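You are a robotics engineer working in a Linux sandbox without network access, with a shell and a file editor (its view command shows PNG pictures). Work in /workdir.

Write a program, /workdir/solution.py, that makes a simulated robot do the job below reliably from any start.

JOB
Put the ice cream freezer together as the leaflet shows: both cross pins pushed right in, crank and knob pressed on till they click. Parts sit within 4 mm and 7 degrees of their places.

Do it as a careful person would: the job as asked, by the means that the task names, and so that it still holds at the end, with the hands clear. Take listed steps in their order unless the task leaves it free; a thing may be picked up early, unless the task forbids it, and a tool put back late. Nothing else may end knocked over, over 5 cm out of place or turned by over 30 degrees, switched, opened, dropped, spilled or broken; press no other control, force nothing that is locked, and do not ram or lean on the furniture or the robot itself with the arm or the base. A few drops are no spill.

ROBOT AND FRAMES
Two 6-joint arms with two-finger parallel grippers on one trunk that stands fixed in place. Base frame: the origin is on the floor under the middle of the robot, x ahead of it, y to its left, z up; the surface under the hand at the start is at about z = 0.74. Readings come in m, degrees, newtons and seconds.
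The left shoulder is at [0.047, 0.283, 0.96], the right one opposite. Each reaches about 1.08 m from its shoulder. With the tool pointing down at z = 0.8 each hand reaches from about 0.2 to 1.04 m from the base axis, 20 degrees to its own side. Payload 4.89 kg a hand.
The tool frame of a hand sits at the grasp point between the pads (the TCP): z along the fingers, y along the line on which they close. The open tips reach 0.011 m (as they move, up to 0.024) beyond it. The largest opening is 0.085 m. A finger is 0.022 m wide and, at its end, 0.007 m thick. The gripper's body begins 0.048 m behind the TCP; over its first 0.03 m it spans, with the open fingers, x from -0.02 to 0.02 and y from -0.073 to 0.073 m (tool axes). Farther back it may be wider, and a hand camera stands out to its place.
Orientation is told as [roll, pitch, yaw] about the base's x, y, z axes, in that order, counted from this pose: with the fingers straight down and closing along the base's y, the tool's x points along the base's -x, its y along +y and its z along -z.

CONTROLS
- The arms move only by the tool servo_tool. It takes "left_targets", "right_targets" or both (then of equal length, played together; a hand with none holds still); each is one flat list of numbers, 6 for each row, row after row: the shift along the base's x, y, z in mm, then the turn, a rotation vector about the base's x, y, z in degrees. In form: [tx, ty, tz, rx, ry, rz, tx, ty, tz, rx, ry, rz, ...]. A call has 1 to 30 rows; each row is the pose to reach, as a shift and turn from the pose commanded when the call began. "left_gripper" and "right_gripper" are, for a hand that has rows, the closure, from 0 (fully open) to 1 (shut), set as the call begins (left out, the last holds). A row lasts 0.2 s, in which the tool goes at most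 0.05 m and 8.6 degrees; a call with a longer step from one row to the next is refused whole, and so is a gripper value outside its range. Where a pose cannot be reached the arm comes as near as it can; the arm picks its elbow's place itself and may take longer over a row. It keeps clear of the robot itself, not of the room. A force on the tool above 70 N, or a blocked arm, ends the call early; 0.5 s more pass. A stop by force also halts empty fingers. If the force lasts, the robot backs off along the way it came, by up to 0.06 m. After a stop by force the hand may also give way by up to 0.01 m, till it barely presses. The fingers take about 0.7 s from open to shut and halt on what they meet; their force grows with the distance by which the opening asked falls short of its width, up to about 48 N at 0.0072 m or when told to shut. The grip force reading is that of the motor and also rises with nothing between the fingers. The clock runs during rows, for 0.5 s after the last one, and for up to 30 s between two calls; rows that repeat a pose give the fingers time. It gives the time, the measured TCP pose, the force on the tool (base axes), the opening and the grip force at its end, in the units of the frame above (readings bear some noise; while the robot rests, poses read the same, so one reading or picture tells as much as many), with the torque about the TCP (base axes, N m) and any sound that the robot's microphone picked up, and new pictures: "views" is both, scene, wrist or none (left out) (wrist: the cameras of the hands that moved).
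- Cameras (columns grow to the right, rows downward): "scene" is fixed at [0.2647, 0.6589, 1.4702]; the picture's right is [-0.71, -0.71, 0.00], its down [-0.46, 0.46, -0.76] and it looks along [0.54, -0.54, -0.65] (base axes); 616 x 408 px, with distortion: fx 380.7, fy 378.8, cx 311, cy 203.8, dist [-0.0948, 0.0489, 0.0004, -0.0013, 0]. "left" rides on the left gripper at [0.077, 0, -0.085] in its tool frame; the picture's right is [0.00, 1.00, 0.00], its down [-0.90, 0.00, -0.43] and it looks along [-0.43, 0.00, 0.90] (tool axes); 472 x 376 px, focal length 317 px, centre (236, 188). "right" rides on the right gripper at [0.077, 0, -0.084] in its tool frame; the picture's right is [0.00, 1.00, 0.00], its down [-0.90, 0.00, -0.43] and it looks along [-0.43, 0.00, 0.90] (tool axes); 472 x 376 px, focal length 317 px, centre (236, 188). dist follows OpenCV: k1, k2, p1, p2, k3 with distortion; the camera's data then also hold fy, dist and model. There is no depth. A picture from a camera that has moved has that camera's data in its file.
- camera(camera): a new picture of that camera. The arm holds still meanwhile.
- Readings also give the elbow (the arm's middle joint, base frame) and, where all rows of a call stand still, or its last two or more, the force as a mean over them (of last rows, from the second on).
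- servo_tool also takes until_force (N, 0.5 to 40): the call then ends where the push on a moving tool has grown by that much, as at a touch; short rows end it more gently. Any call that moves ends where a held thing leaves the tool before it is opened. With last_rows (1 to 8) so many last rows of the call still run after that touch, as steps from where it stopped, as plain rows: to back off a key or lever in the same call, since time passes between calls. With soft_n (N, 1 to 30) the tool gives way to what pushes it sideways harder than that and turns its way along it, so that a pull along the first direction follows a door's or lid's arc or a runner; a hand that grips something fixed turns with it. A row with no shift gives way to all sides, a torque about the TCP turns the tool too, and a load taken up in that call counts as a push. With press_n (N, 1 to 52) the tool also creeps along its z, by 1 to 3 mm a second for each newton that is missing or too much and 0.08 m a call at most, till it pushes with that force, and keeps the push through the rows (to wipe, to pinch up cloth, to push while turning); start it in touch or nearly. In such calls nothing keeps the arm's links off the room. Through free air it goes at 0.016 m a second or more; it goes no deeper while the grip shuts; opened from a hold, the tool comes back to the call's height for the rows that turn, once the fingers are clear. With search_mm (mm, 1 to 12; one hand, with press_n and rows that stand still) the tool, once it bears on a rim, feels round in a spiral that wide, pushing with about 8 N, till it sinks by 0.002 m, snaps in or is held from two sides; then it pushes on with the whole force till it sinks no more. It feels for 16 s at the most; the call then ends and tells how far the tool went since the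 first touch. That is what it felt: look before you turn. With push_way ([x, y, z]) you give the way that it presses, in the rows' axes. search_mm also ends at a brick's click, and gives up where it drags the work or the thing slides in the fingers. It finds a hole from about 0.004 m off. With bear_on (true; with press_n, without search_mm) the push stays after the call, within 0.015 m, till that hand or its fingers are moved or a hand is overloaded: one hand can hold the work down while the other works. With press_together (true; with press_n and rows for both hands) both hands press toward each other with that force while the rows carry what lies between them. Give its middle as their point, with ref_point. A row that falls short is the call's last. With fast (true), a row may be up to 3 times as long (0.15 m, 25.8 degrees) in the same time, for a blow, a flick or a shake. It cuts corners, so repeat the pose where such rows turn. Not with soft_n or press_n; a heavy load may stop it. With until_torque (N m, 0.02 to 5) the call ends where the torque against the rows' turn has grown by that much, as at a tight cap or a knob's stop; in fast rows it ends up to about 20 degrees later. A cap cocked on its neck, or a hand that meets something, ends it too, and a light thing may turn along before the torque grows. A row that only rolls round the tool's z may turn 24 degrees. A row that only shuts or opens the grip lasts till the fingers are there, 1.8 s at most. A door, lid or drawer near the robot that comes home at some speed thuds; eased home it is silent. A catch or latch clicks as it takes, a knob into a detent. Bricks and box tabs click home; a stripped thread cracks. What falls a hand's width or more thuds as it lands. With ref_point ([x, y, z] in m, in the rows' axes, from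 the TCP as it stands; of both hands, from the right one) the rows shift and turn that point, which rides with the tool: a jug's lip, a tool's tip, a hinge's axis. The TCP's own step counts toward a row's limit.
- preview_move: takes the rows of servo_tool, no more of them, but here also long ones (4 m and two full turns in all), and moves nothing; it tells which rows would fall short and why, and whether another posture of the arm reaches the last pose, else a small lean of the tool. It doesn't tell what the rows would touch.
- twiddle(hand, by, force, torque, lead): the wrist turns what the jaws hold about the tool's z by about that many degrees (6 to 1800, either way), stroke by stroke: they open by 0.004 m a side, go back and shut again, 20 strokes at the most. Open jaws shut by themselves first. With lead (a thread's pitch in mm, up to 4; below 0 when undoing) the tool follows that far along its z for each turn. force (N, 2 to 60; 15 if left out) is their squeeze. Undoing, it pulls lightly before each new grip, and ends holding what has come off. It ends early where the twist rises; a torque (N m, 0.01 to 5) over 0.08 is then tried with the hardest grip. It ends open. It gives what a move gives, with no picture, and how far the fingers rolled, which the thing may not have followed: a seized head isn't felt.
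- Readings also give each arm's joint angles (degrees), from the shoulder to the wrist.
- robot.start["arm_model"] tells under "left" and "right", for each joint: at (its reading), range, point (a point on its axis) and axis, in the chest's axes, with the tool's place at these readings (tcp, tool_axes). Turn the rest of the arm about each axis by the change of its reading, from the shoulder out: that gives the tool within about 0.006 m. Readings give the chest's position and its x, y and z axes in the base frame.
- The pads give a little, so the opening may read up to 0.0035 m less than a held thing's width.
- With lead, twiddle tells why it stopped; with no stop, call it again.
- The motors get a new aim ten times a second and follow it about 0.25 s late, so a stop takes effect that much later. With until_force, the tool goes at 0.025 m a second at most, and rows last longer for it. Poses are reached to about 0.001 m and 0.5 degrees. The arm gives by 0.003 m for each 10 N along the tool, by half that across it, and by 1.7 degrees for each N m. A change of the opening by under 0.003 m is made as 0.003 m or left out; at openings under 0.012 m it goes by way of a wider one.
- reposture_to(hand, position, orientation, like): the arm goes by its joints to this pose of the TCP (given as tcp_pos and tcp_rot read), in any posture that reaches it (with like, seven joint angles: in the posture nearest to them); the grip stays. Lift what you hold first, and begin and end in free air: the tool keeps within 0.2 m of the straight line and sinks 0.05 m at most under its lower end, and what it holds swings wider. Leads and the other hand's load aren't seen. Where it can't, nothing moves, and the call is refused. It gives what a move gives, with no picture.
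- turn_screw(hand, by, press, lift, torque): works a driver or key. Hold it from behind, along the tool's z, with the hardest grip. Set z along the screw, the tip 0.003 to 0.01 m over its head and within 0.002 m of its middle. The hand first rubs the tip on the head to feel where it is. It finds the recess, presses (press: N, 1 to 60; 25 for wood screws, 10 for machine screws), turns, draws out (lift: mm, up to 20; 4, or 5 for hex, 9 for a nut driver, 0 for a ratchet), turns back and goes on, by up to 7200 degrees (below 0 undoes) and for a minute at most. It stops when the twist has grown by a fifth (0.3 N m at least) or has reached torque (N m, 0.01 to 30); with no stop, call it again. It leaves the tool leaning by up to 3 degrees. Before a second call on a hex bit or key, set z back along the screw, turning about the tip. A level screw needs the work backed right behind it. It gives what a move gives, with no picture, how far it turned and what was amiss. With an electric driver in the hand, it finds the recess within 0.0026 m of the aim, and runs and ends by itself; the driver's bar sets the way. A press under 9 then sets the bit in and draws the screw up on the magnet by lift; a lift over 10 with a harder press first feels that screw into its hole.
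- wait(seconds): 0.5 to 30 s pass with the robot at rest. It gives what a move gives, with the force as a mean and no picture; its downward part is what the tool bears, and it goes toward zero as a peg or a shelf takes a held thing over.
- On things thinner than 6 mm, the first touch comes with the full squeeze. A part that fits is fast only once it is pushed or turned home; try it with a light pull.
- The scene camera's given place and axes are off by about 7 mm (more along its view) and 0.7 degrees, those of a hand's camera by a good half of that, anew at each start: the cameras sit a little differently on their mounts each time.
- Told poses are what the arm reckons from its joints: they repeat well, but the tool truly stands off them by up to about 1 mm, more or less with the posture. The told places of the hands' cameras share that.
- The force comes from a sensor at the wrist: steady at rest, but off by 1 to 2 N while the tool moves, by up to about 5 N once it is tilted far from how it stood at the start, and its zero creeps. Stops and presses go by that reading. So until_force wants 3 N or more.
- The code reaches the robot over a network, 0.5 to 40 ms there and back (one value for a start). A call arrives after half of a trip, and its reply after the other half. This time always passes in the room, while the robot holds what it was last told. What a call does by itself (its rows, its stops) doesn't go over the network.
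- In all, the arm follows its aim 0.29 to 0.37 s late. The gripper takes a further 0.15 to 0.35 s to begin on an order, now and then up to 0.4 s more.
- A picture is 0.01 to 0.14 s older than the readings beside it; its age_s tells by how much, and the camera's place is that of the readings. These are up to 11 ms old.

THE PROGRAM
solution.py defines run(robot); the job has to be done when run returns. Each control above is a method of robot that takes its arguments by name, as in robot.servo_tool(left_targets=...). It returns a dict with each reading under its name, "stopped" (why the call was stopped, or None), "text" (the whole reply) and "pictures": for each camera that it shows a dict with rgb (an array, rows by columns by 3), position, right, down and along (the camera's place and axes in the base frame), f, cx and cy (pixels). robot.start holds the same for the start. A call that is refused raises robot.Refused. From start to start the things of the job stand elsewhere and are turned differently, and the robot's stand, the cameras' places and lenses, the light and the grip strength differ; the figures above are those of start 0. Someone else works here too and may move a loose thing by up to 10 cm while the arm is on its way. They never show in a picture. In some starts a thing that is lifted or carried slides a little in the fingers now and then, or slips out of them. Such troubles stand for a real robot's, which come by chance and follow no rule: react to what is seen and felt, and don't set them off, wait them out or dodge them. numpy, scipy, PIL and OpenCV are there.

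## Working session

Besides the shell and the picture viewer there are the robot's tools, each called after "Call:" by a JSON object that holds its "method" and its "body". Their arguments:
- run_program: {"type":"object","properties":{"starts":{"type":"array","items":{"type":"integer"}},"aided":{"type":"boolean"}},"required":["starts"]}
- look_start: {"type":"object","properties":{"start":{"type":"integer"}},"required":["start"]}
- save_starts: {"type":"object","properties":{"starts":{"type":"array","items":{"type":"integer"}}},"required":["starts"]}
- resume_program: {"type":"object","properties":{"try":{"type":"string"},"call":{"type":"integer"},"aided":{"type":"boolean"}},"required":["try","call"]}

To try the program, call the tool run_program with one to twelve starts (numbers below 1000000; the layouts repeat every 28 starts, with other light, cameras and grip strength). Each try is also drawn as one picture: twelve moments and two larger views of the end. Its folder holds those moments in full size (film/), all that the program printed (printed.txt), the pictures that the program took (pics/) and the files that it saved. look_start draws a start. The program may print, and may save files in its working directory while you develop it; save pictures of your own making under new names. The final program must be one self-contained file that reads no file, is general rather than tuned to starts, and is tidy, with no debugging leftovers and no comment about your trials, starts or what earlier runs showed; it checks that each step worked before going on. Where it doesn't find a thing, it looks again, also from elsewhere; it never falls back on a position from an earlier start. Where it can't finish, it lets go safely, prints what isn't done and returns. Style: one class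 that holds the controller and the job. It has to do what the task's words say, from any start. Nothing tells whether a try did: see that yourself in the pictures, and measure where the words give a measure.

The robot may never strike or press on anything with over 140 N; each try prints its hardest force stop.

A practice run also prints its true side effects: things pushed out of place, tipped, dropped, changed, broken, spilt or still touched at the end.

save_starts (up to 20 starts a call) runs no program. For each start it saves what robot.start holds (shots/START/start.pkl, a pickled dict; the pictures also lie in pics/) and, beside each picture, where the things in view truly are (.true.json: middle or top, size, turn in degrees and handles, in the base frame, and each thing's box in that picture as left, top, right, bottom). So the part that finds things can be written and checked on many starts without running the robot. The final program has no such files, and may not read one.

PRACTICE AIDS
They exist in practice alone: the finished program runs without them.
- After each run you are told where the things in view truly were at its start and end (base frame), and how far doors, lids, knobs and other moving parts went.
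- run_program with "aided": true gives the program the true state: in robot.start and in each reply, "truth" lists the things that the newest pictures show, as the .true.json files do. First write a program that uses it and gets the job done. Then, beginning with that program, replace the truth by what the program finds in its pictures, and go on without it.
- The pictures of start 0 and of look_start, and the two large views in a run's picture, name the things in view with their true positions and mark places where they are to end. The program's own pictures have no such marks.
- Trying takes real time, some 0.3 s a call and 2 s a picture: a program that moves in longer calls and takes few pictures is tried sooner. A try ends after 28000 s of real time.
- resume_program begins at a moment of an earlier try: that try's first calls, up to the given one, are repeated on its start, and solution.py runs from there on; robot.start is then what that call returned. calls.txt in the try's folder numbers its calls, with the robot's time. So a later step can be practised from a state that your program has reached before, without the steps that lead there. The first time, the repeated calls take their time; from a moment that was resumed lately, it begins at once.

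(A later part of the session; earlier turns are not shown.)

```bash
cd /workdir; wc -l src/*.py; cat src/g_job.py
```

```text
   97 src/a_head.py
  222 src/b_models.py
  331 src/c_vision.py
  183 src/d_plan.py
  397 src/e_job.py
  180 src/f_job.py
  465 src/g_job.py
 1875 total
    # ---- handling

    def grip(self, thing, move):
        """Closes the fingers on a thing, unless it turns out to have been moved. Returns whether it is held."""
        self.use(move.hand)
        grasp, planned = move.grasp, thing.pose
        self.travel(within_reach(self.hand, shifted(planned @ grasp.pose @ mm(z=-BACK), UP * 0.1)), MAX_OPENING)
        views = []
        for near in (False, True):
            if near:
                self.travel(thing.pose @ grasp.pose @ mm(z=-BACK), grasp.opening)
            views.append(self.look())
            moved = self.review(views[-1:], thing)
            if not self.track(thing, views[-1:]):
                self.refind(thing)
                return False
            if moved or displacement(thing.shape, thing.pose, planned) > 0.01:
                return False
        self.track(thing, views, (3, 3, 2.5))
        target = thing.pose @ grasp.pose
        if self.go(target @ mm(z=-BACK), target, until_force=5) and gap(self.tool, target)[0] > 3:
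            self.go(target @ mm(z=-BACK))
            raise RuntimeError(f'the fingers met something on the way to the {thing.name}')
        self.set_fingers(0)
        self.note('closed', self.opening * 1000, grasp.width * 1000)
        if abs(self.opening + 0.0007 - grasp.width) > 0.0025:
            self.let_go(grasp.opening)
            raise RuntimeError(f'the fingers missed the {thing.name}')
        view = self.look()
        self.load, self.grasp, self.origin = thing, grasp, SimpleNamespace(**vars(thing))
        self.in_hand = inverse(view.tool) @ thing.pose
        self.in_hand[1, 3] -= apply(self.in_hand, grasp.pivot)[1]
        T = fit(thing.shape, view.tool @ self.in_hand, [view], self.others(thing), GRIPPED, self.grip_frame(view.tool))
        self.note('gripped', agreement(thing.shape, T, [view], self.others(thing))[0], difference(T, view.tool @ self.in_hand))
        self.in_hand = inverse(view.tool) @ T
        return True

    def pick(self, thing, move):
        """Grips a thing and lifts it. Returns whether it is held."""
        if not self.grip(thing, move):
            return False
        lift = 0.04 * self.seat(thing)[1] if thing.fitted else LIFT * UP
        thing.carrier, thing.fitted = None, False
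        self.go(shifted(self.aim, lift), step=0.01)
        self.measure_load(self.look())
        return True

    def refind(self, thing):
        """Looks for a thing that is not where it was expected."""
        if thing.carrier:
            views = self.look_at(apply(thing.pose, thing.shape.middle), 0.33, 2)
            self.follow(self.things['tub' if thing.fitted else thing.carrier], views)
            if self.track(thing, views):
                return
        self.locate(thing)

    def grip_frame(self, tool):
        """Axes at the held spot: level, along the closing line, and upward."""
        closing = tool[:3, 1]
        level = unit(np.cross(closing, UP))
        axes = np.stack([level, closing, np.cross(level, closing)], 1)
        return pose(apply(tool @ self.in_hand, self.grasp.pivot), axes)

    def check_hold(self):
        """Notices a part that has slipped out, and where it will have fallen."""
        thing = self.load
        if self.opening > self.grasp.width - 0.0045 and 'left the tool' not in (self.reading['stopped'] or ''):
            return
        self.load = None
        if np.linalg.norm((thing.pose - self.origin.pose)[:2, 3]) < 0.01:
            vars(thing).update(vars(self.origin))
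        elif self.at_seat(thing):
            self.settle(thing, np.eye(4))
        else:
            thing.lost = True
        self.go(within_reach(self.hand, shifted(self.aim, UP * 0.04)))
        raise RuntimeError(f'the {thing.name} slipped out')

    def measure_load(self, view):
        """Sees whether the held part has slid or turned in the fingers."""
        self.check_hold()
        load, tool = self.load, view.tool
        shape, others, frame = load.shape, self.others(load), self.grip_frame(tool)
        prior = T = tool @ self.in_hand
        overhang = abs(apply(inverse(frame) @ prior, shape.middle)[0])
        swing = np.array([0, 0, 0, 0, min(8, 600 * overhang), 0])
        sagged, spread = SAGGED + swing, SLID + swing
        if load.kind == 'paddle' and overhang < 0.02:
            sagged = spread = np.array([0.1, 0.1, 4, 0.1, 0.1, 0.1])
        score = agreement(shape, prior, [view], others)[0]
        for freedom, gain in ((sagged, 0.05), (spread, 0.15)):
            guess = fit(shape, prior, [view], others, freedom, frame, (9, 5, 2.5))
            better = agreement(shape, guess, [view], others)[0]
            if better > max(score + gain, 0.45):
                T, score = guess, better
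        if score < 0.6:
            slides = grid((-3 * spread[0], 3.1 * spread[0]), (-36, 9), 1.5 * spread[0]) / 1000 @ frame[:3, [0, 2]].T
            turned = [frame @ turn(y=angle) @ inverse(frame) @ prior for angle in np.linspace(-4, 4, 21) * spread[4]]
            guess = better_match(shape, T, [(R[:3, :3], apply(R, shape.anchor) + slides) for R in turned],
                                 [view], others, spread, frame)
            # The wider the swing, the clearer the picture has to show it.
            if agreement(shape, guess, [view], others)[0] > score + 0.006 * gap(guess, T)[1]:
                T = guess
        self.note('load', load.name, agreement(shape, prior, [view], others)[0], *([] if T is prior else [agreement(shape, T, [view], others)[0], difference(inverse(frame) @ T @ mm(*1000 * self.grasp.pivot), inverse(frame) @ prior @ mm(*1000 * self.grasp.pivot))]))
        self.in_hand, load.pose = inverse(tool) @ T, T

    def let_go(self, opening):
        self.load = None
        self.set_fingers(opening)
        self.go(self.aim @ mm(z=-BACK), step=0.015)

    def set_down(self, T):
        thing = self.load
        self.travel(shifted(T, UP * LIFT) @ inverse(self.in_hand))
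        self.measure_load(self.look())
        target = T @ inverse(self.in_hand)
        self.go(shifted(target, UP * 0.012), shifted(target, -UP * 0.004), until_force=8 if thing.kind == 'tub' else 4)
        self.note('set', difference(thing.pose, T))
        self.let_go(self.grasp.opening)
        thing.pose = levelled(thing.shape, T, TABLE)
        thing.lost = not self.follow(thing, [self.look()])

    def drag(self, thing):
        """Draws a thing that the fingers cannot take hold of toward free room."""
        points, middle = apply(thing.pose, thing.shape.cloud), apply(thing.pose, thing.shape.middle)
        spot = points[(points[:, 2] - 0.1 * np.linalg.norm(points - middle, axis=1)).argmax()]
        neighbours, table = cKDTree(self.cloud(self.others(thing))), cKDTree(self.table.spots)
        options = []
        for angle in range(0, 360, 30):
            shift = 0.045 * np.array([cos(angle), sin(angle), 0])
            now, *passing, then = (neighbours.query(points + share * shift)[0].min() for share in (0, 0.3, 0.6, 1))
            inset = self.table.inset[table.query((middle + shift)[:2])[1]]
            if min(*passing, then) > min(now - 0.001, 0.01) and inset > 0.03 and not thing.carrier:
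                merit = min(then, 0.06) + min(inset, 0.08) - 2 * max(0, middle[0] + shift[0] - 0.82)
                options.append((merit + self.chance.uniform(0, 0.01), angle, shift))
        for _, _, shift in sorted(options, reverse=True):
            with suppress(RuntimeError):
                hand, tool = self.poke(thing, spot, UP, shift)
                break
        else:
            thing.lost = True
            raise RuntimeError(f'there is no way to take the {thing.name}')
        tool = shifted(tool, tool[:3, 2] * [0.006, 0.006, 0])
        self.use(hand)
        self.travel(shifted(tool, UP * 0.02), 0)
        self.go(shifted(tool, -UP * 0.007), step=0.004, until_force=3)
        for _ in range(3):
            if self.tool[2, 3] > tool[2, 3] - 0.009:
                self.go(shifted(self.aim, shift / 3), step=0.005, press_n=4, push_way=[0, 0, -1])
        self.go(shifted(self.aim, UP * 0.03))
        thing.pose, thing.lost = shifted(thing.pose, shift), True

    def settle(self, thing, twin):
        """Notes that a part has gone into its seat; a pin stays as far out as it was left."""
        seat, way = self.seat(thing)
        out = self.distance_out(thing) if thing.kind == 'pin' else 0
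        thing.pose, thing.fitted = shifted(seat @ twin, way * out / 1000), True
        thing.carrier = GOES_ON[thing.kind] if thing.kind in ('paddle', 'knob') else 'tub'

    def at_seat(self, thing):
        """Whether a part that is let go here is caught by its seat."""
        if thing.name not in ORDER:
            return False
        seat, way = self.seat(thing)
        offset = (thing.pose - seat)[:3, 3]
        return np.linalg.norm(np.cross(offset, way)) < 0.01 and (thing.kind != 'pin' or offset @ way < 0.03)

    def sight_seat(self, thing, view):
        """Measures the held part and what it goes onto in one picture."""
        self.measure_load(view)
        tub = self.things['tub']
        if not self.track(tub, [view]) and self.review([view]):
            raise RuntimeError('something has been moved')
        if thing.kind in GOES_ON:
            self.track(self.things[GOES_ON[thing.kind]], [view])

    def insert(self, twin):
        """Brings the held part into its seat and lets go."""
        thing = self.load
        free, aim, goal, enough = FITTINGS[thing.kind]
        touch = 3 if thing.kind == 'pin' else 4
        # A paddle leans a little outward, so that the finger passes the dasher's shaft.
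        lean = turn(y=(-1.3 if thing.name.endswith('1') else 1.3) * (thing.kind == 'paddle'))

        def tool_at(out, aside=0):
            seat, way = self.seat(thing)
            return shifted(seat @ lean @ twin @ inverse(self.in_hand), (way * out + aside) / 1000)

        def depth():
            return 1000 * (self.tool - tool_at(0))[:3, 3] @ way

        def sideways(offset):
            return offset - way * (offset @ way)

        def push(to, force, step=0.005):
            return self.go(shifted(self.aim, way * (to - depth()) / 1000), step=step, until_force=force, soft_n=1)

        def work_in():
            if thing.kind == 'pin' and push(32, touch, 0.002):
                return
            for _ in range(3):
                if not push(goal, touch) or depth() < goal + 3 or thing.kind not in ('pin', 'paddle') and depth() > 20:
                    break
            for radius in (1.5, 2.5, 3.5):
                if thing.kind == 'frame' and 2.5 < depth() < 24:
                    to_middle = (self.things['tub'].pose - self.seat(thing)[0])[:3, 3] * [1000, 1000, 0]
                    self.stir(tool_at(depth(), to_middle), radius, 4)
            if thing.kind == 'lid' and depth() < 10:
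                self.stir(self.aim, 1, 14)
            if thing.kind not in ('pin', 'paddle', 'lid') and depth() < enough + 2:
                push(goal, 10)

        def stroke(offset, drift):
            """Returns by how much (mm) the part missed the spot aimed at; None if it is in."""
            view = self.look()
            self.sight_seat(thing, view)
            if posture(self.hand, tool_at(0)).span > 0.81:
                raise RuntimeError(f'as it is held now, the {thing.name} does not reach its seat')
            across = unit(np.cross(way, view.camera[:3, 2]))
            aside = np.array(offset) @ [np.cross(across, way), across]
            self.go(tool_at(aim, aside - drift), until_force=touch)
            work_in()
            self.sight_seat(thing, self.look())
            self.note('insert', thing.name, self.distance_out(thing, twin))
            if self.distance_out(thing, twin) < enough:
                return None
            lead = thing.shape.corners[(apply(thing.pose, thing.shape.corners) @ way).argmin()]
            return sideways(1000 * (apply(thing.pose, lead) - apply(self.seat(thing)[0] @ twin, lead)) - aside)

        def draw_back(to):
            self.go(shifted(self.aim, way * max(0, to - depth()) / 1000), step=0.01)

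        self.travel(tool_at(free))
        self.sight_seat(thing, self.look())
        way, self.clicked = self.seat(thing)[1], False
        try:
            self.go(tool_at(free), tool_at(aim), until_force=touch)
            # The arm stops a little beside its aim; each stroke allows for what the last one showed.
            drift = sideways(1000 * (self.tool - self.aim)[:3, 3])
            for offset in ((0, 0), (0, 0), (0, 0), (1.5, 0), (-1.5, 0), (0, 1.5), (0, -1.5), (3, 0), (-3, 0)):
                miss = stroke(offset, drift)
                if miss is None:
                    self.settle(thing, twin)
                    self.let_go(self.release_opening(self.grasp))
                    return
                drift = np.clip(drift + 0.7 * miss, -2, 2)
                draw_back(aim)
            raise RuntimeError(f'the {thing.name} does not go in')
        finally:
            if self.load:
                draw_back(free)

    def stir(self, centre, radius, force):
        """Presses down while circling, so that an edge that has caught comes free."""
        circle = [shifted(centre, radius / 1000 * np.array([cos(a), sin(a), 0])) for a in range(0, 361, 30)]
        self.play(circle + [centre] * 3, press_n=force, push_way=[0, 0, -1])

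    def distance_out(self, thing, twin=np.eye(4)):
        """How far (mm) a part's highest-standing corner is out of its seat."""
        seat, way = self.seat(thing)
        return 1000 * ((apply(thing.pose, thing.shape.corners) - apply(seat @ twin, thing.shape.corners)) @ way).max()

    def standing_out(self, thing, views):
        """How far (mm) the pictures show a fitted part out of its seat; None if they do not show it."""
        seat, way = self.seat(thing)
        shape, others = shape_of('paddle ends') if thing.kind == 'paddle' else thing.shape, self.others(thing)
        spread = SEATED + np.r_[2 * abs(way), 0, 0, 0]

        def out_at(T):
            return 1000 * (apply(T, shape.middle) - apply(seat, shape.middle)) @ way

        T = fit(shape, thing.pose, views, others, spread)
        if agreement(shape, T, views, others)[0] < 0.7:
            places = apply(T, shape.anchor) + np.outer(np.arange(FITTINGS[thing.kind][1]) - out_at(T), way) / 1000
            other = better_match(shape, T, [(T[:3, :3], places)], views, others, spread)
            T = max(T, other, key=lambda guess: agreement(thing.shape, guess, views, others)[0])
        score, amount = max(agreement(model, T, views, others) for model in (shape, thing.shape))
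        self.note('seated', thing.name, score, amount, out_at(T))
        if amount < 0.1 or score < SEEN:
            return None
        self.relocate(thing, T)
        return out_at(T)

    def press(self, thing):
        """Presses a part home with the shut fingertips, the crank and the knob until they click."""
        seat, way = self.seat(thing)
        ends = apply(thing.pose, thing.shape.corners[np.linalg.norm(thing.shape.corners[:, :2], axis=1) < 0.015])
        hand, tool = self.poke(thing, ends[ends @ way > (ends @ way).max() - 0.001].mean(0), way)
        home = shifted(tool, way * ((apply(seat, thing.shape.middle) - apply(thing.pose, thing.shape.middle)) @ way))
        self.use(hand)
        self.travel(shifted(tool, way * 0.02), 0)
        self.go(shifted(home, -way * 0.005), until_force=3 if thing.kind == 'pin' else 6)
        out = 1000 * (self.tool - home)[:3, 3] @ way
        for force in (12, 22, 32, 42, 52):
            if thing.kind in CLICKS and not self.clicked:
                self.play([self.aim] * 8, press_n=force, push_way=(-way).tolist())
                out = 1000 * (self.tool - home)[:3, 3] @ way
        self.note('pressed', thing.name, out, self.clicked)
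        self.go(shifted(self.aim, way * 0.02), step=0.01)
        thing.pose = shifted(thing.pose, (home - tool)[:3, 3] + way * max(0, out) / 1000)
        if thing.kind in CLICKS and (out > 2.5 or not self.clicked and self.setbacks < 2):
            raise RuntimeError(f'the {thing.name} is not home yet')
        if thing.kind in CLICKS and not self.clicked:
            print(f'The {thing.name} goes no deeper, but no click was heard.')

    def align(self, thing, views):
        """Turns the dasher or the crank in line with the frame's seats. Returns whether it already is."""
        self.track(thing, views)
        period = thing.shape.period
        error = (difference(thing.pose, self.seat(thing)[0])[5] + period / 2) % period - period / 2
        self.note('align', thing.name, error)
        move = abs(error) > 4.5 and self.plan(thing, [(thing.pose @ turn(z=-error), 0)])
        if move and self.grip(thing, move):
            held = self.tool @ self.in_hand
            self.load = None
            self.play([held @ turn(z=-angle) @ inverse(self.in_hand) for angle in np.linspace(0, error, 25)])
            self.relocate(thing, thing.pose @ turn(z=-error))
            self.let_go(self.release_opening(self.grasp))
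        return not move

    def put_back(self):
        """Sets whatever the hand holds down on a free spot."""
        thing = self.load
        cloud, options = self.cloud(self.others(thing)), [(np.inf, 0, None)]
        for T, cost in self.stands(thing, hand=self.hand) + [(self.origin.pose, 2)] * (not self.origin.carrier):
            drop = max(0, 0.002 - headroom(T @ inverse(self.in_hand), self.grasp.opening))
            T = shifted(T, UP * drop)
            tool = T @ inverse(self.in_hand)
            cost += 200 * drop + max(strain(self.hand, tool), strain(self.hand, shifted(tool, UP * LIFT)))
            if np.isfinite(cost):
                cost += self.crowding(thing, T, self.hand, self.grasp, None, cloud)
                options.append((cost + self.chance.uniform(0, 0.5 * self.setbacks), len(options), T))
        if min(options)[2] is None:
            raise LookupError(f'there is no place to put the {thing.name} down')
        self.set_down(min(options)[2])

    # ---- steps

    def persist(self, step, *arguments):
        """Repeats a step until it reports success."""
        self.setbacks, shaken = 0, False
        for _ in range(30):
            try:
                if self.load:
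                    self.check_hold()
                    self.put_back()
                lost = [thing for thing in self.things.values() if thing.lost]
                if lost:
                    self.locate(lost[0])
                elif shaken:
                    shaken, tub = False, self.things['tub']
                    tub.lost = not self.follow(tub, self.look_at(apply(tub.pose, tub.shape.anchor), 0.38, 2))
                elif step(*arguments):
                    return
            except (RuntimeError, self.robot.Refused) as trouble:
                print(f'Trying again: {trouble}')
                self.setbacks, shaken = self.setbacks + 1, True
                if self.setbacks > 8:
                    break
        raise LookupError('too many attempts')

    def place_tub(self):
        """Stands the tub where both hands can work on it, with its label toward the robot."""
        tub = self.things['tub']
        site, blockers = self.work_site()
        self.note('site', site[:2, 3], [thing.name for thing in blockers])
        if site is tub.pose:
            self.travel(tool_pose(tub.pose[:3, 3] + [-0.19, 0, 0.21], 0, 25), MAX_OPENING)
            self.find_label([self.look()])
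            return site is tub.pose
        for thing in blockers:
            move = self.plan(thing, self.stands(thing, [SimpleNamespace(shape=tub.shape, pose=site)]))
            if move:
                break
        else:
            thing, move = tub, self.next_move(tub, self.stands(tub) if blockers else [(site, 0)])
        if move is None:
            raise RuntimeError('there is no way to take the tub')
        if self.pick(thing, move):
            self.set_down(move.target)
        return False

    def check_seat(self, thing):
        """Looks at a fitted part. Returns how far (mm) it stands out of its seat, and the views."""
        tub, views = self.things['tub'], [self.look()]
        self.track(tub, views)
        out = self.standing_out(thing, views)
        if out is None:
            views = self.look_at(apply(thing.pose, thing.shape.middle) + UP * 0.05, 0.28, 2)
            self.follow(tub, views)
            out = self.standing_out(thing, views)
        if out is None:
            thing.lost = True
            raise RuntimeError(f'the {thing.name} is not in its seat')
        return out, views

    def install(self, name):
        """Takes the next step toward having a part in its seat. Returns whether it is seen to be there."""
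        thing = self.things[name]
        if thing.fitted:
            out, views = self.check_seat(thing)
            if thing.kind in CLICKS and not self.clicked:
                self.press(thing)
                views = [self.look()]
            elif thing.kind in ('paddle', 'pin') and out > 2.5:
                self.press(thing)
                out, views = self.check_seat(thing)
            if out < (4.5 if thing.kind == 'pin' else 6) or thing.kind in CLICKS:
                turning = [other for other in (thing, self.things[thing.carrier]) if other.kind in TURNS_FREELY]
                return all(self.align(other, views) for other in turning)
        seat, way = self.seat(thing)
        move = self.next_move(thing, [(seat @ twin, 0) for twin in self.twins(thing)], way)
        if move is None:
            self.drag(thing)
        elif self.pick(thing, move):
            if move.last:
                self.insert(inverse(seat) @ move.target)
            else:
                self.set_down(move.target)
        return False

    def inspect(self):
        """Steps back to look at the finished freezer. Returns whether the pins are still right in."""
        tub = self.things['tub']
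        self.use('left')
        self.travel(tool_pose(tub.pose[:3, 3] + [-0.24, 0, 0.32], 0, 20), MAX_OPENING)
        views = [self.look()]
        self.track(tub, views)
        for pin in (self.things['pin 1'], self.things['pin 2']):
            if not pin.fitted or (self.standing_out(pin, views) or 0) > 5:
                self.install(pin.name)
                return False
        return True

    def give_up(self):
        """Lets go of anything still held and takes the hand clear."""
        troubles = LookupError, RuntimeError, self.robot.Refused
        with suppress(*troubles):
            if self.load:
                self.put_back()
        with suppress(*troubles):
            if self.load:
                self.go(shifted(self.aim, -UP * (self.aim[2, 3] - TABLE)), until_force=5)
                self.let_go(self.grasp.opening)
        with suppress(*troubles):
            self.go(within_reach(self.hand, shifted(self.aim, UP * 0.05)), until_force=12)
            self.park()

    def run(self):
        to_do = list(ORDER)
        try:
            self.take_stock()
            self.persist(self.place_tub)
            while to_do:
                self.persist(self.install, to_do[0])
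                to_do.pop(0)
            self.persist(self.inspect)
            print('The freezer is put together.')
        except (LookupError, RuntimeError, self.robot.Refused) as trouble:
            print(f'Stopped ({trouble}). Not done: {", ".join(to_do) or "the last check"}.')
            self.give_up()


def run(robot):
    FreezerAssembly(robot).run()
```

```bash
cd /workdir; cat src/e_job.py
```

```text
# ---------------------------------------------------------------- the job

ORDER = ('can', 'dasher', 'paddle 1', 'paddle 2', 'lid', 'frame', 'pin 1', 'pin 2', 'crank', 'knob')
SURVEY = ((0.60, 0.45, 1.08, 0, 10), (0.58, 0.27, 1.04, -20, 15), (0.60, 0.08, 1.08, 0, 10),
          (0.76, 0.02, 1.05, 70, 0), (0.78, 0.45, 1.05, -75, 0))
SECOND_SURVEY = ((0.70, 0.35, 1.10, 30, 10), (0.75, 0.10, 1.08, -40, 5), (0.55, 0.0, 1.12, 20, 15),
                 (0.80, 0.30, 1.04, 110, 0), (0.65, 0.60, 1.10, -40, 5))
FOUND, SEEN = 0.55, 0.42
BACK, LIFT = 60, 0.03

# How far (mm, degrees) a fit may stray: on the table, in a seat, under closing fingers, pushed or sagging in them.
LOOSE = np.array([10, 10, 0.2, 0.2, 0.2, 10])
SEATED = np.array([1, 1, 0.2, 0.1, 0.1, 3])
GRIPPED = np.array([1.5, 0.2, 0.2, 0.3, 0.3, 3])
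SLID = np.array([1, 0.3, 4, 1, 1, 2])
SAGGED = np.array([0.2, 0.2, 4, 0.3, 1, 0.5])

# For each part, in mm out of its seat: where it hovers, is aimed, is steered to and is far enough in to let go.
FITTINGS = {'can': (150, 60, -2, 4), 'dasher': (145, 122, -2, 4), 'paddle': (135, 87, 48, 62), 'lid': (108, 86, -2, 4),
            'frame': (72, 50, -2, 4), 'pin': (50, 42, -2, 15), 'crank': (48, 25, -1, 8), 'knob': (52, 30, -1, 8)}
GOES_ON = {'dasher': 'can', 'paddle': 'dasher', 'lid': 'dasher', 'frame': 'dasher', 'crank': 'frame', 'knob': 'crank'}
TURNS_FREELY, CLICKS = ('dasher', 'crank'), ('crank', 'knob')


class FreezerAssembly:
    """The controller and the job.

    A step that goes wrong raises RuntimeError and is tried afresh; LookupError ends the job.
    """

    def __init__(self, robot):
        self.robot = robot
        self.reading = robot.start
        self.lens = {hand: inverse(told_pose(robot.start, hand)) @ camera_pose(robot.start['pictures'][hand])
                     for hand in SIDE}
        self.mounting = {hand: np.eye(4) for hand in SIDE}
        self.hand = 'right'
        self.aim = self.tool
        self.load = self.in_hand = self.grasp = self.origin = None
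        self.things = {}
        self.table = None
        self.chance = np.random.default_rng(0)
        self.setbacks = 0
        self.clicked = False

    # ---- moving

    @property
    def tool(self):
        return told_pose(self.reading, self.hand)

    @property
    def opening(self):
        return float(np.clip(self.reading[self.hand + '_width'], 0, MAX_OPENING))

    def listen(self, reply):
        self.clicked |= 'snap' in reply.get('heard', '')
        return reply

    def play(self, poses, opening=None, **options):
        """Runs the poses as rows. Returns whether a touch that was asked for ended them."""
        while poses:
            rows = [difference(T, self.aim) for T in poses[:30]]
            count = next((k for k, row in enumerate(rows) if np.linalg.norm(row[3:]) > 160), len(rows))
            call = {self.hand + '_targets': np.ravel(rows[:count]).tolist(), **options}
            if opening is not None:
                call[self.hand + '_gripper'] = float(np.clip(1 - opening / MAX_OPENING, 0, 1))
            self.reading = self.listen(self.robot.servo_tool(**call))
            stop = self.reading['stopped'] or ''
            error = difference(self.tool, poses[count - 1])
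            if any('out of reach' in key for key in self.reading) and np.linalg.norm(error[:3]) > 3:
                stop += ' the arm fell short'
            astray = stop or {'soft_n', 'press_n'} & set(options) or (gap(self.tool, poses[count - 1]) > (1.5, 1)).any()
            self.aim = stepped(poses[count - 1], error if astray else 0.2 * error)
            if self.load:
                self.load.pose = self.tool @ self.in_hand
            if 'as was asked' in stop:
                return True
            if 'left the tool' in stop and self.load:
                self.check_hold()
            elif stop and 'left the tool' not in stop:
                raise RuntimeError(stop.strip())
            poses, opening = line(self.aim, poses[-1]) if stop else poses[count:], None
        return False

    def go(self, *targets, step=0.02, **options):
        stops = [self.aim, *targets]
        return self.play([T for a, b in zip(stops, stops[1:]) for T in line(a, b, step)] + stops[-1:], **options)

    def set_fingers(self, opening):
        self.play([self.aim] * 4, opening)

    def others(self, *these):
        return [thing for thing in self.things.values() if all(thing is not this for this in these) and not thing.lost]

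    @staticmethod
    def cloud(things):
        return np.vstack([np.zeros((0, 3))] + [apply(thing.pose, thing.shape.cloud) for thing in things])

    def route(self, target, opening):
        """The lowest clear way to the target: the poses up and across, and those of the way down."""
        start, hand = self.aim, self.hand
        cloud = self.cloud(self.others(self.load))
        pivot = apply(self.in_hand, self.load.shape.middle) if self.load else np.zeros(3)
        step = 0.045 if not self.load else 0.015 if self.load.name == 'tub' else 0.03
        if self.load:
            tree, load = cKDTree(cloud), apply(self.in_hand, thinned(self.load.shape.cloud, 1500))

        def room(T):
            nearest = min(hand_clearance(T, opening, cloud), arm_clearance(hand, T, cloud), headroom(T, opening))
            if self.load:
                points = apply(T, load)
                distances = tree.query(points, distance_upper_bound=ROOMY)[0]
                nearest = min(nearest, points[:, 2].min() - TABLE, distances.min())
            return nearest

        def margin(T):
            if np.linalg.norm((T - start)[:3, 3]) < 0.025 and ends[0][1] < 0.001:
                return -1
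            return min(0.015, *(np.clip(least, 0.0005, 0.005) + 0.2 * np.linalg.norm((T - end)[:2, 3])
                                for end, least in ends))

        def clear(*stops):
            return all(room(T) >= margin(T) for a, b in zip(stops, stops[1:]) for T in line(a, b, 0.02))

        def climb(end, height):
            """Stops from an end up to the height: straight, or first drawing aside from what overhangs it."""
            for size, angle in [(0, 0), *product((0.015, 0.04), range(0, 360, 45))]:
                foot = shifted(end, size * np.array([cos(angle), sin(angle), 0.5]))
                stops = [end, foot, within_reach(hand, shifted(foot, UP * max(0, height - apply(foot, pivot)[2])))]
                if (size == 0 or np.isfinite(strain(hand, foot))) and clear(*stops):
                    return stops
            return None

        def swept(stops):
            legs = [sweep(hand, a, b, pivot, step) for a, b in zip(stops, stops[1:]) if gap(a, b).max() > 0.1]
            if not all(legs):
                return None
            poses = sum(legs, stops[:1])
            return [T for a, b in zip(poses, poses[1:]) for T in line(a, b, 0.048, 8.2)]

        ends = [(T, 0.7 * room(T) - 0.001) for T in (start, target)]
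        far = np.linalg.norm((target - start)[:2, 3]) > 0.06
        lowest = max(apply(start, pivot)[2], apply(target, pivot)[2], TABLE + 0.24 if far and not self.load else 0)
        for rise, detour in product((0, 0.02, 0.04, 0.07, 0.1, 0.14, 0.2), (False, True)):
            up, down = climb(start, lowest + rise), climb(target, lowest + rise)
            if up is None or down is None or (detour and self.load and rise < 0.1):
                continue
            middle = [within_reach(hand, tool_pose((up[-1] + down[-1])[:3, 3] / 2))] * detour
            across, down = swept(up + middle + down[-1:]), swept(down[::-1])
            if across is not None and down is not None and clear(start, *across):
                return across, down
        raise RuntimeError('no clear way there')

    def travel(self, target, opening=None):
        """Goes to the target on a clear way, feeling for anything unforeseen on the way down."""
        across, down = self.route(target, max(self.opening, opening or 0))
        top = across[-1] if across else self.aim
        if top[2, 3] < target[2, 3] + 0.01 or target[2, 3] > TABLE + 0.3:
            across, down = across + down + [target], []
        self.play(across, opening)
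        if self.play(down, opening, until_force=12):
            self.go(top)
            self.review([self.look()])
            raise RuntimeError('something was in the way')

    def park(self):
        self.travel(tool_pose((0.42, 0.6 * SIDE[self.hand], 1.12)), MAX_OPENING)

    def use(self, hand):
        if hand != self.hand:
            self.park()
            self.hand = hand
            self.aim = self.tool

    # ---- looking

    def look(self):
        picture = self.listen(self.robot.camera(camera=self.hand))['pictures'][self.hand]
        view = make_view(picture, self.hand, camera_pose(picture) @ inverse(self.lens[self.hand]), self.opening)
        mount(view, self.mounting[self.hand])
        return view

    def survey(self, stations):
        views = []
        for hand in sorted(SIDE, key=lambda name: name != self.hand):
            self.use(hand)
            for x, y, z, yaw, tilt in stations:
                self.travel(tool_pose((x, y * SIDE[hand], z), yaw * SIDE[hand], tilt), MAX_OPENING)
                views.append(self.look())
        return views

    def viewpoints(self, point, distance, count):
        """Poses of the working hand from which its camera sees the point, from different sides."""
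        cloud, options = self.cloud(self.others()), []
        for yaw, tilt, away in product(range(-150, 151, 25), (-15, 0, 15, 30), (distance, 0.8 * distance)):
            tool = tool_pose((0, 0, 0), yaw, tilt)
            eye = np.array([0.077, 0, -0.085])
            tool = shifted(tool, point - apply(tool, eye + away * np.array([-sin(29), 0, cos(29)])))
            cost = strain(self.hand, tool) + 2 * (away < distance)
            if np.isfinite(cost):
                options.append((cost, yaw, tool, apply(tool, eye)))
        chosen, yaws = [], []
        for blocked, (_, yaw, tool, eye) in product((False, True), sorted(options, key=lambda o: o[0])):
            if len(chosen) == count or any(abs(yaw - other) < 60 for other in yaws):
                continue
            screens = [thing for thing in self.others() if thing.kind in ('tub', 'can', 'leaflet')]
            if blocked or not any(hidden(thing.shape, *apply(inverse(thing.pose), [eye, point])[:, None])[0]
                                  for thing in screens):
                if min(hand_clearance(tool, MAX_OPENING, cloud), arm_clearance(self.hand, tool, cloud)) > 0.02:
                    chosen.append(tool)
                    yaws.append(yaw)
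        return chosen

    def look_at(self, point, distance, count):
        if not self.viewpoints(point, distance, 1):
            self.use('left' if self.hand == 'right' else 'right')
        views = []
        for tool in self.viewpoints(point, distance, count):
            self.travel(tool, MAX_OPENING)
            views.append(self.look())
        return views

    def map_table(self, views):
        """Finds the table top: points on it, each with its distance from the edge."""
        cells = grid((0.3, 1.4), (-1, 1), 0.005)
        votes = 0
        for view in views:
            spots = pixel(view, project(view, np.c_[cells, np.full(len(cells), TABLE)]))
            votes = votes + view.free[spots] * (view.colours[-1][spots] - 0.45)
        mask = (votes > 0).reshape(-1, len(np.unique(cells[:, 1]))).astype(np.uint8)
        mask = cv2.morphologyEx(mask, cv2.MORPH_OPEN, np.ones((7, 7), np.uint8))
        outlines = cv2.findContours(mask, cv2.RETR_EXTERNAL, cv2.CHAIN_APPROX_SIMPLE)[0]
        if not outlines:
            raise LookupError('the table is not in sight')
        hull = cv2.convexHull(np.vstack([o for o in outlines if len(outlines) == 1 or cv2.contourArea(o) > 400]))
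        mask = cv2.fillConvexPoly(np.zeros_like(mask), hull, 1)
        inset = cv2.distanceTransform(mask, cv2.DIST_L2, 5).ravel() * 0.005
        self.table = SimpleNamespace(spots=cells[inset > 0], inset=inset[inset > 0])

    def add(self, name, T, carrier=None):
        """Notes a thing; carrier names what it stands in, if that is not the table."""
        kind = name.split()[0]
        self.things[name] = SimpleNamespace(name=name, kind=kind, shape=shape_of(kind), pose=T, carrier=carrier,
                                            fitted=False, lost=False)

    def recalibrate(self, views, reaches):
        parts = [thing for thing in self.things.values() if thing.kind not in ('leaflet', 'paddle')]
        for hand in SIDE:
            own = [view for view in views if view.hand == hand]
            self.mounting[hand] = calibrate(own, parts, self.mounting[hand], reaches)
            for view in own:
                mount(view, self.mounting[hand])
        for thing in parts:
            self.relocate(thing, fit(thing.shape, thing.pose, views, self.others(thing)))

    def open_spots(self, kind):
        """Where on the table such a thing can be: the leaflet well in from the edge, the parts not behind it."""
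        spots = self.table.spots
        if kind == 'leaflet':
            return spots[self.table.inset > 0.05]
        if 'leaflet' in self.things:
            x, y, _ = apply(inverse(self.things['leaflet'].pose), np.c_[spots, np.full(len(spots), TABLE)]).T
            spots = spots[(abs(x) > 0.22) | (y < 0)]
        return spots

    def discover(self, names, views, least):
        for name in names:
            if name in self.things:
                continue
            kind = name.split()[0]
            rests = shape_of(kind).rests[:None if kind in CLICKS else 1]
            score, T = search(shape_of(kind), rests, self.open_spots(kind), views, self.others())
            if score > least:
                self.add(name, T)
            if score > least and name == 'holder':
                self.add('paddle 1', T @ mm(0, -28, 14), name)
                self.add('paddle 2', T @ mm(0, 28, 14), name)

    def take_stock(self):
        """Calibrates the cameras and finds the table and all that is on it."""
        rounds = ((('tub', 'leaflet'), 0.4), (('frame', 'can'), 0.5), (('lid', 'holder', 'dasher'), 0.5),
                  (('crank', 'pin 1', 'pin 2', 'knob'), FOUND))
        names = [name for group, _ in rounds for name in group]
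        self.use('left')
        views = self.survey(SURVEY)
        for hand in SIDE:
            self.mounting[hand] = rough_mounting([view for view in views if view.hand == hand])
        self.recalibrate(views, (6, 4))
        self.map_table(views)
        for group, least in rounds:
            self.discover(group, views, least)
            self.recalibrate(views, (6, 4, 2.5))
        if any(name not in self.things for name in names):
            second = self.survey(SECOND_SURVEY)
            self.discover(names, second, FOUND)
            views += second
            self.discover(names, views, 0.4)
            self.recalibrate(views, (4, 2.5))
        missing = [name for name in names if name not in self.things]
        if missing:
            raise LookupError('not found: ' + ', '.join(missing))
        self.find_label(views)

    def find_label(self, views):
        """Turns the tub's model so that its -y side is the labelled one."""
        tub = self.things['tub']
        patch = np.array([[r * cos(a), r * sin(a), z] for a in range(-106, -73, 4)
                          for z in range(52, 82, 4) for r in [78.5 + z * 0.0843]]) / 1000
        votes = 0.0
        for view, (side, sign) in product(views, ((np.eye(4), 1), (turn(z=180), -1))):
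            points = apply(tub.pose @ side, patch)
            facing = unit(view.camera[:3, 3] - points.mean(0)) @ -(tub.pose @ side)[:3, 1]
            seen = unobstructed(view, points, self.others(tub)) & (facing > 0.3)
            votes += sign * facing * (seen * (0.6 - view.colours[OAK][pixel(view, project(view, points))])).mean()
        if votes < 0:
            tub.pose = tub.pose @ turn(z=180)
        self.note('label', votes)

    def riders(self, thing):
        """What stands in or on a thing, and on that in turn."""
        return [rider for other in self.things.values() if other.carrier == thing.name
                for rider in [other] + self.riders(other)]

    def relocate(self, thing, T):
        """Notes a thing's new pose; what it carries goes along."""
        for rider in self.riders(thing):
            rider.pose = T @ inverse(thing.pose) @ rider.pose
        thing.pose, thing.lost = T, False

    def track(self, thing, views, reaches=(9, 5, 2.5)):
        """Refines a thing's pose. Returns whether the pictures show it about there."""
        shape, others = thing.shape, self.others(thing)
        if thing.fitted:
            T, spread = fit(shape, thing.pose, views, others, SEATED, reaches=reaches[1:]), SEATED
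        else:
            prior = levelled(shape, thing.pose, TABLE + 0.014 * bool(thing.carrier))
            T, spread = fit(shape, thing.pose, views, others, LOOSE, reaches=reaches, prior=prior), LOOSE
        if thing.kind in TURNS_FREELY and (thing.fitted or thing.kind == 'dasher' and T[2, 2] > 0.9):
            trials = [((T @ turn(z=angle))[:3, :3], apply(T, [shape.anchor])) for angle in range(-90, 90, 6)]
            T = better_match(shape, T, trials, views, others, spread)
        if thing.kind == 'tub' and (gap(T, thing.pose) > (3, 2)).any():
            places = apply(T, shape.anchor) + grid((-0.009, 0.01), (-0.009, 0.01), 0.003) @ np.eye(2, 3)
            trials = [((T @ turn(z=angle))[:3, :3], places) for angle in range(-34, 35, 2)]
            T = better_match(shape, T, trials, views, others, spread)
        score, amount = agreement(shape, T, views, others)
        self.note('track', thing.name, score, amount, difference(T, thing.pose))
        if amount < 0.1 or score < SEEN:
            return False
        self.relocate(thing, T)
        return True

    def seek(self, thing, views, radius, least=FOUND):
        """Searches the pictures for a thing near where it last was, lying any way on the table."""
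        spots = self.open_spots(thing.kind)
        spots = spots[np.linalg.norm(spots - apply(thing.pose, thing.shape.anchor)[:2], axis=1) < radius]
        riders = self.riders(thing)
        score, T = search(thing.shape, thing.shape.rests, spots, views, self.others(thing, *riders))
        self.note('seek', thing.name, score, T)
        if score < (0.6 * least if riders else least):
            return False
        if thing.kind in ('tub', 'holder') and T[:3, 0] @ thing.pose[:3, 0] < 0:
            T = T @ turn(z=180)
        self.relocate(thing, T)
        thing.carrier, thing.fitted = None, False
        return not riders or self.track(thing, views)

    def follow(self, thing, views):
        """Like track, for a thing that may have been pushed some way."""
        return (self.track(thing, views) or self.track(thing, views, (20, 14, 9, 5, 2.5))
                or self.seek(thing, views, 0.14))

    def review(self, views, *excepted):
        """Follows loose things that the pictures show to have been moved. Returns whether there were any."""
        moved = False
        for thing in self.others(self.load, self.things['leaflet'], *excepted):
            if not thing.carrier:
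                score, amount = agreement(thing.shape, thing.pose, views, self.others(thing))
                if score < 0.35 and amount > (0.15 if thing.kind == 'tub' else 0.5):
                    before = thing.pose
                    thing.lost = not self.follow(thing, views)
                    moved |= thing.lost or gap(thing.pose, before)[0] > 8
        return moved

    def locate(self, thing):
        """Finds a thing that is not where it was, first nearby, then anywhere on the table."""
        thing.lost = True
        views = self.look_at(np.r_[apply(thing.pose, thing.shape.middle)[:2], TABLE + 0.02], 0.38, 2)
        self.review(views, thing)
        if self.seek(thing, views, 0.25) or not thing.fitted and self.track(thing, views):
            return
        for stations, least in ((SURVEY, FOUND), (SECOND_SURVEY, 0.48)):
            views = self.survey(stations)
            self.review(views, thing)
            if self.seek(thing, views, 2, least):
                return
        raise LookupError(f'the {thing.name} is nowhere in sight')
```

```bash
cd /workdir; for f in runs/039_* runs/040_* runs/042_*; do [ -f $f/log.txt ] && { echo $f; grep -B1 -E "^.*align crank" $f/log.txt | cut -c1-170; }; done | head -120; cat dev/ed.py; ls runs/042_start96
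```

```text
runs/039_start77
295 track crank 0.91 0.67 [0.7 -1.8 0.1 -0.0 -0.0 -0.1] | err [-0.7 -0.6 0.2] y-89 t0 z923
295 align crank 0.26
--
329 track crank 0.70 0.62 [-0.0 0.3 0.0 0.0 -0.0 0.5] | err [0.1 -0.8 0.4] y-89 t0 z923
329 align crank 0.60
runs/039_start78
256 track crank 0.88 0.81 [-0.0 1.2 0.2 -0.0 -0.0 0.1] | err [-0.7 0.7 0.2] y-90 t0 z923
256 align crank -0.04
--
285 track crank 0.90 0.70 [0.0 1.2 0.1 0.0 0.0 0.5] | err [-1.0 0.4 0.5] y-89 t0 z923
285 align crank 0.73
runs/039_start79
322 track crank 0.90 0.81 [-0.6 0.1 0.3 -0.1 -0.0 0.4] | err [0.3 -0.3 0.0] y-90 t0 z923
322 align crank 0.13
--
351 track crank 0.85 0.68 [0.1 0.9 0.2 -0.0 0.0 0.1] | err [-0.7 -0.2 0.3] y-89 t0 z923
351 align crank 0.85
runs/039_start80
295 track crank 0.88 0.80 [0.3 0.4 0.1 -0.0 -0.0 0.5] | err [0.7 -0.3 -0.4] y-90 t0 z923
295 align crank 0.11
--
350 track crank 0.85 0.67 [-0.0 0.6 0.1 0.0 -0.0 0.6] | err [-0.2 0.1 0.4] y-89 t0 z923
350 align crank 1.23
runs/039_start81
311 track crank 0.92 0.76 [1.1 -0.1 0.1 -0.0 -0.0 0.0] | err [0.1 -0.9 -0.4] y-90 t0 z923
311 align crank 0.02
--
355 track crank 0.88 0.69 [0.0 0.3 0.1 0.0 0.0 0.5] | err [-0.4 -1.0 0.1] y-90 t0 z923
355 align crank 0.33
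runs/039_start82
307 track crank 0.86 0.79 [0.2 -0.0 0.2 -0.0 -0.0 0.5] | err [0.4 -0.3 0.2] y-90 t0 z923
307 align crank 0.86
--
352 track crank 0.85 0.70 [-0.1 1.0 0.1 0.0 -0.0 0.5] | err [-1.0 -0.4 0.9] y-89 t0 z923
352 align crank 1.46
runs/039_start83
287 track crank 0.85 0.77 [0.5 0.5 0.1 -0.0 -0.1 -0.5] | err [-0.1 -0.9 0.0] y-90 t0 z923
287 align crank -0.14
--
316 track crank 0.86 0.70 [-0.8 0.4 0.1 0.0 -0.0 0.6] | err [-0.4 -0.2 0.4] y-89 t0 z923
316 align crank 0.94
runs/039_start84
329 track crank 0.85 0.84 [0.0 -0.2 0.2 -0.0 -0.1 0.5] | err [0.1 -0.0 -0.7] y-90 t0 z923
329 align crank -0.07
--
374 track crank 0.79 0.58 [0.1 1.0 0.1 0.0 -0.0 2.5] | err [0.7 0.4 -0.6] y-89 t0 z923
374 align crank 3.05
runs/039_start85
332 track crank 0.76 0.71 [0.4 0.0 0.1 0.0 -0.0 0.3] | err [0.7 -0.4 -0.2] y-89 t0 z923
332 align crank 0.06
--
377 track crank 0.69 0.65 [-0.0 0.2 0.1 0.0 -0.0 0.3] | err [-0.4 -0.3 -0.1] y-89 t0 z923
377 align crank 0.38
runs/040_start86
281 track crank 0.89 0.77 [0.4 1.1 0.2 -0.0 -0.0 -0.1] | err [0.2 -0.0 0.2] y-90 t0 z923
281 align crank -0.15
--
349 track crank 0.89 0.71 [-0.1 0.1 0.1 0.0 -0.0 0.2] | err [-0.6 -1.0 0.7] y-89 t0 z923
349 align crank 0.69
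runs/040_start87
302 track crank 0.84 0.79 [0.1 0.2 0.3 -0.1 -0.0 0.4] | err [-0.2 -0.1 0.5] y-90 t0 z923
302 align crank 0.22
--
347 track crank 0.90 0.69 [-0.4 0.3 0.2 0.0 -0.0 0.6] | err [-0.7 -0.7 1.3] y-89 t0 z923
347 align crank 1.03
runs/040_start88
289 track crank 0.86 0.74 [1.2 0.4 0.2 -0.0 -0.0 0.4] | err [-0.7 0.7 0.2] y-90 t0 z923
289 align crank -0.11
--
348 track crank 0.90 0.69 [0.0 0.4 0.1 0.0 -0.0 0.5] | err [-1.8 -0.1 1.3] y-89 t0 z923
348 align crank 1.48
runs/040_start89
259 track crank 0.89 0.71 [1.8 0.4 0.1 -0.0 -0.0 -0.2] | err [0.1 -0.4 -0.1] y-90 t0 z923
259 align crank -0.36
--
304 track crank 0.87 0.69 [-0.4 0.5 0.1 0.0 -0.0 0.8] | err [-0.7 -0.1 0.5] y-89 t0 z923
304 align crank 0.50
runs/040_start90
369 track crank 0.83 0.76 [0.9 0.6 0.0 0.0 -0.1 0.2] | err [-0.1 0.3 -0.8] y-89 t0 z923
369 align crank 0.03
--
416 track crank 0.81 0.69 [-0.1 0.6 0.1 0.0 -0.0 0.5] | err [-1.2 0.4 -0.3] y-88 t0 z923
416 align crank 1.21
runs/040_start91
328 track crank 0.89 0.75 [-0.1 0.3 0.1 -0.0 -0.1 0.2] | err [1.0 -0.1 -0.5] y-91 t0 z923
328 align crank -0.22
--
373 track crank 0.86 0.69 [-0.5 1.0 0.1 0.0 -0.0 0.6] | err [0.6 0.1 0.1] y-90 t0 z923
373 align crank 1.00
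runs/040_start92
289 track crank 0.87 0.79 [0.6 -0.3 0.2 -0.0 -0.1 0.4] | err [0.4 0.2 -0.2] y-90 t0 z923
289 align crank 0.27
--
339 track crank 0.88 0.69 [0.3 0.0 0.1 0.0 -0.0 0.1] | err [-0.7 -0.4 0.7] y-89 t0 z923
339 align crank 0.99
runs/040_start93
313 track crank 0.80 0.70 [1.2 0.6 0.2 -0.0 -0.0 0.3] | err [0.4 0.7 0.3] y-90 t0 z923
313 align crank -0.05
--
344 track crank 0.81 0.67 [0.2 0.7 0.1 0.0 -0.0 0.8] | err [-0.5 -0.8 0.7] y-89 t0 z923
344 align crank 0.60
runs/040_start94
307 track crank 0.87 0.82 [-0.0 0.2 0.3 -0.0 -0.0 -0.0] | err [0.8 -0.4 0.1] y-90 t0 z923
307 align crank -0.14
--
373 track crank 0.76 0.66 [0.1 0.8 0.1 0.0 -0.0 0.2] | err [0.8 -0.6 0.6] y-90 t0 z923
373 align crank 0.37
runs/042_start96
343 track crank 0.87 0.75 [1.3 -1.1 0.2 -0.0 -0.0 0.3] | err [-0.5 -0.3 0.6] y-89 t0 z923
343 align crank 0.45
--
388 track crank 0.84 0.69 [-0.1 0.1 0.2 0.0 0.0 0.4] | err [-0.9 -0.0 1.2] y-89 t0 z923
388 align crank 1.04
runs/042_start98
287 track crank 0.87 0.88 [0.1 -0.3 0.3 -0.1 -0.0 0.2] | err [-0.1 -0.5 -0.1] y-90 t0 z923
287 align crank 0.01
--
342 track crank 0.90 0.69 [-0.1 0.7 0.1 0.0 0.0 0.7] | err [-0.8 -0.7 1.3] y-90 t0 z923
342 align crank 0.53

def P(f): return '/workdir/src/'+{'a':'a_head','b':'b_models','c':'c_vision','d':'d_plan','e':'e_job','f':'f_job','g':'g_job'}[f]+'.py' if len(f)==1 else f
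def sub(f,a,b,n=1):
    f=P(f); s=open(f).read(); assert s.count(a)==1 or n==0 and a in s,(f,s.count(a),a); open(f,'w').write(s.replace(a,b))
def between(f,a,b,new):
    f=P(f); s=open(f).read(); assert s.count(a)==1,(s.count(a),a); i=s.index(a); k=s.index(b,i); open(f,'w').write(s[:i]+new+s[k:])
calls.txt
film
film.png
log.txt
pics
printed.txt
records.pkl
solution.py
state_115.pkl
state_137.pkl
state_159.pkl
state_182.pkl
state_203.pkl
state_225.pkl
state_24.pkl
state_249.pkl
state_271.pkl
state_296.pkl
state_343.pkl
state_388.pkl
```

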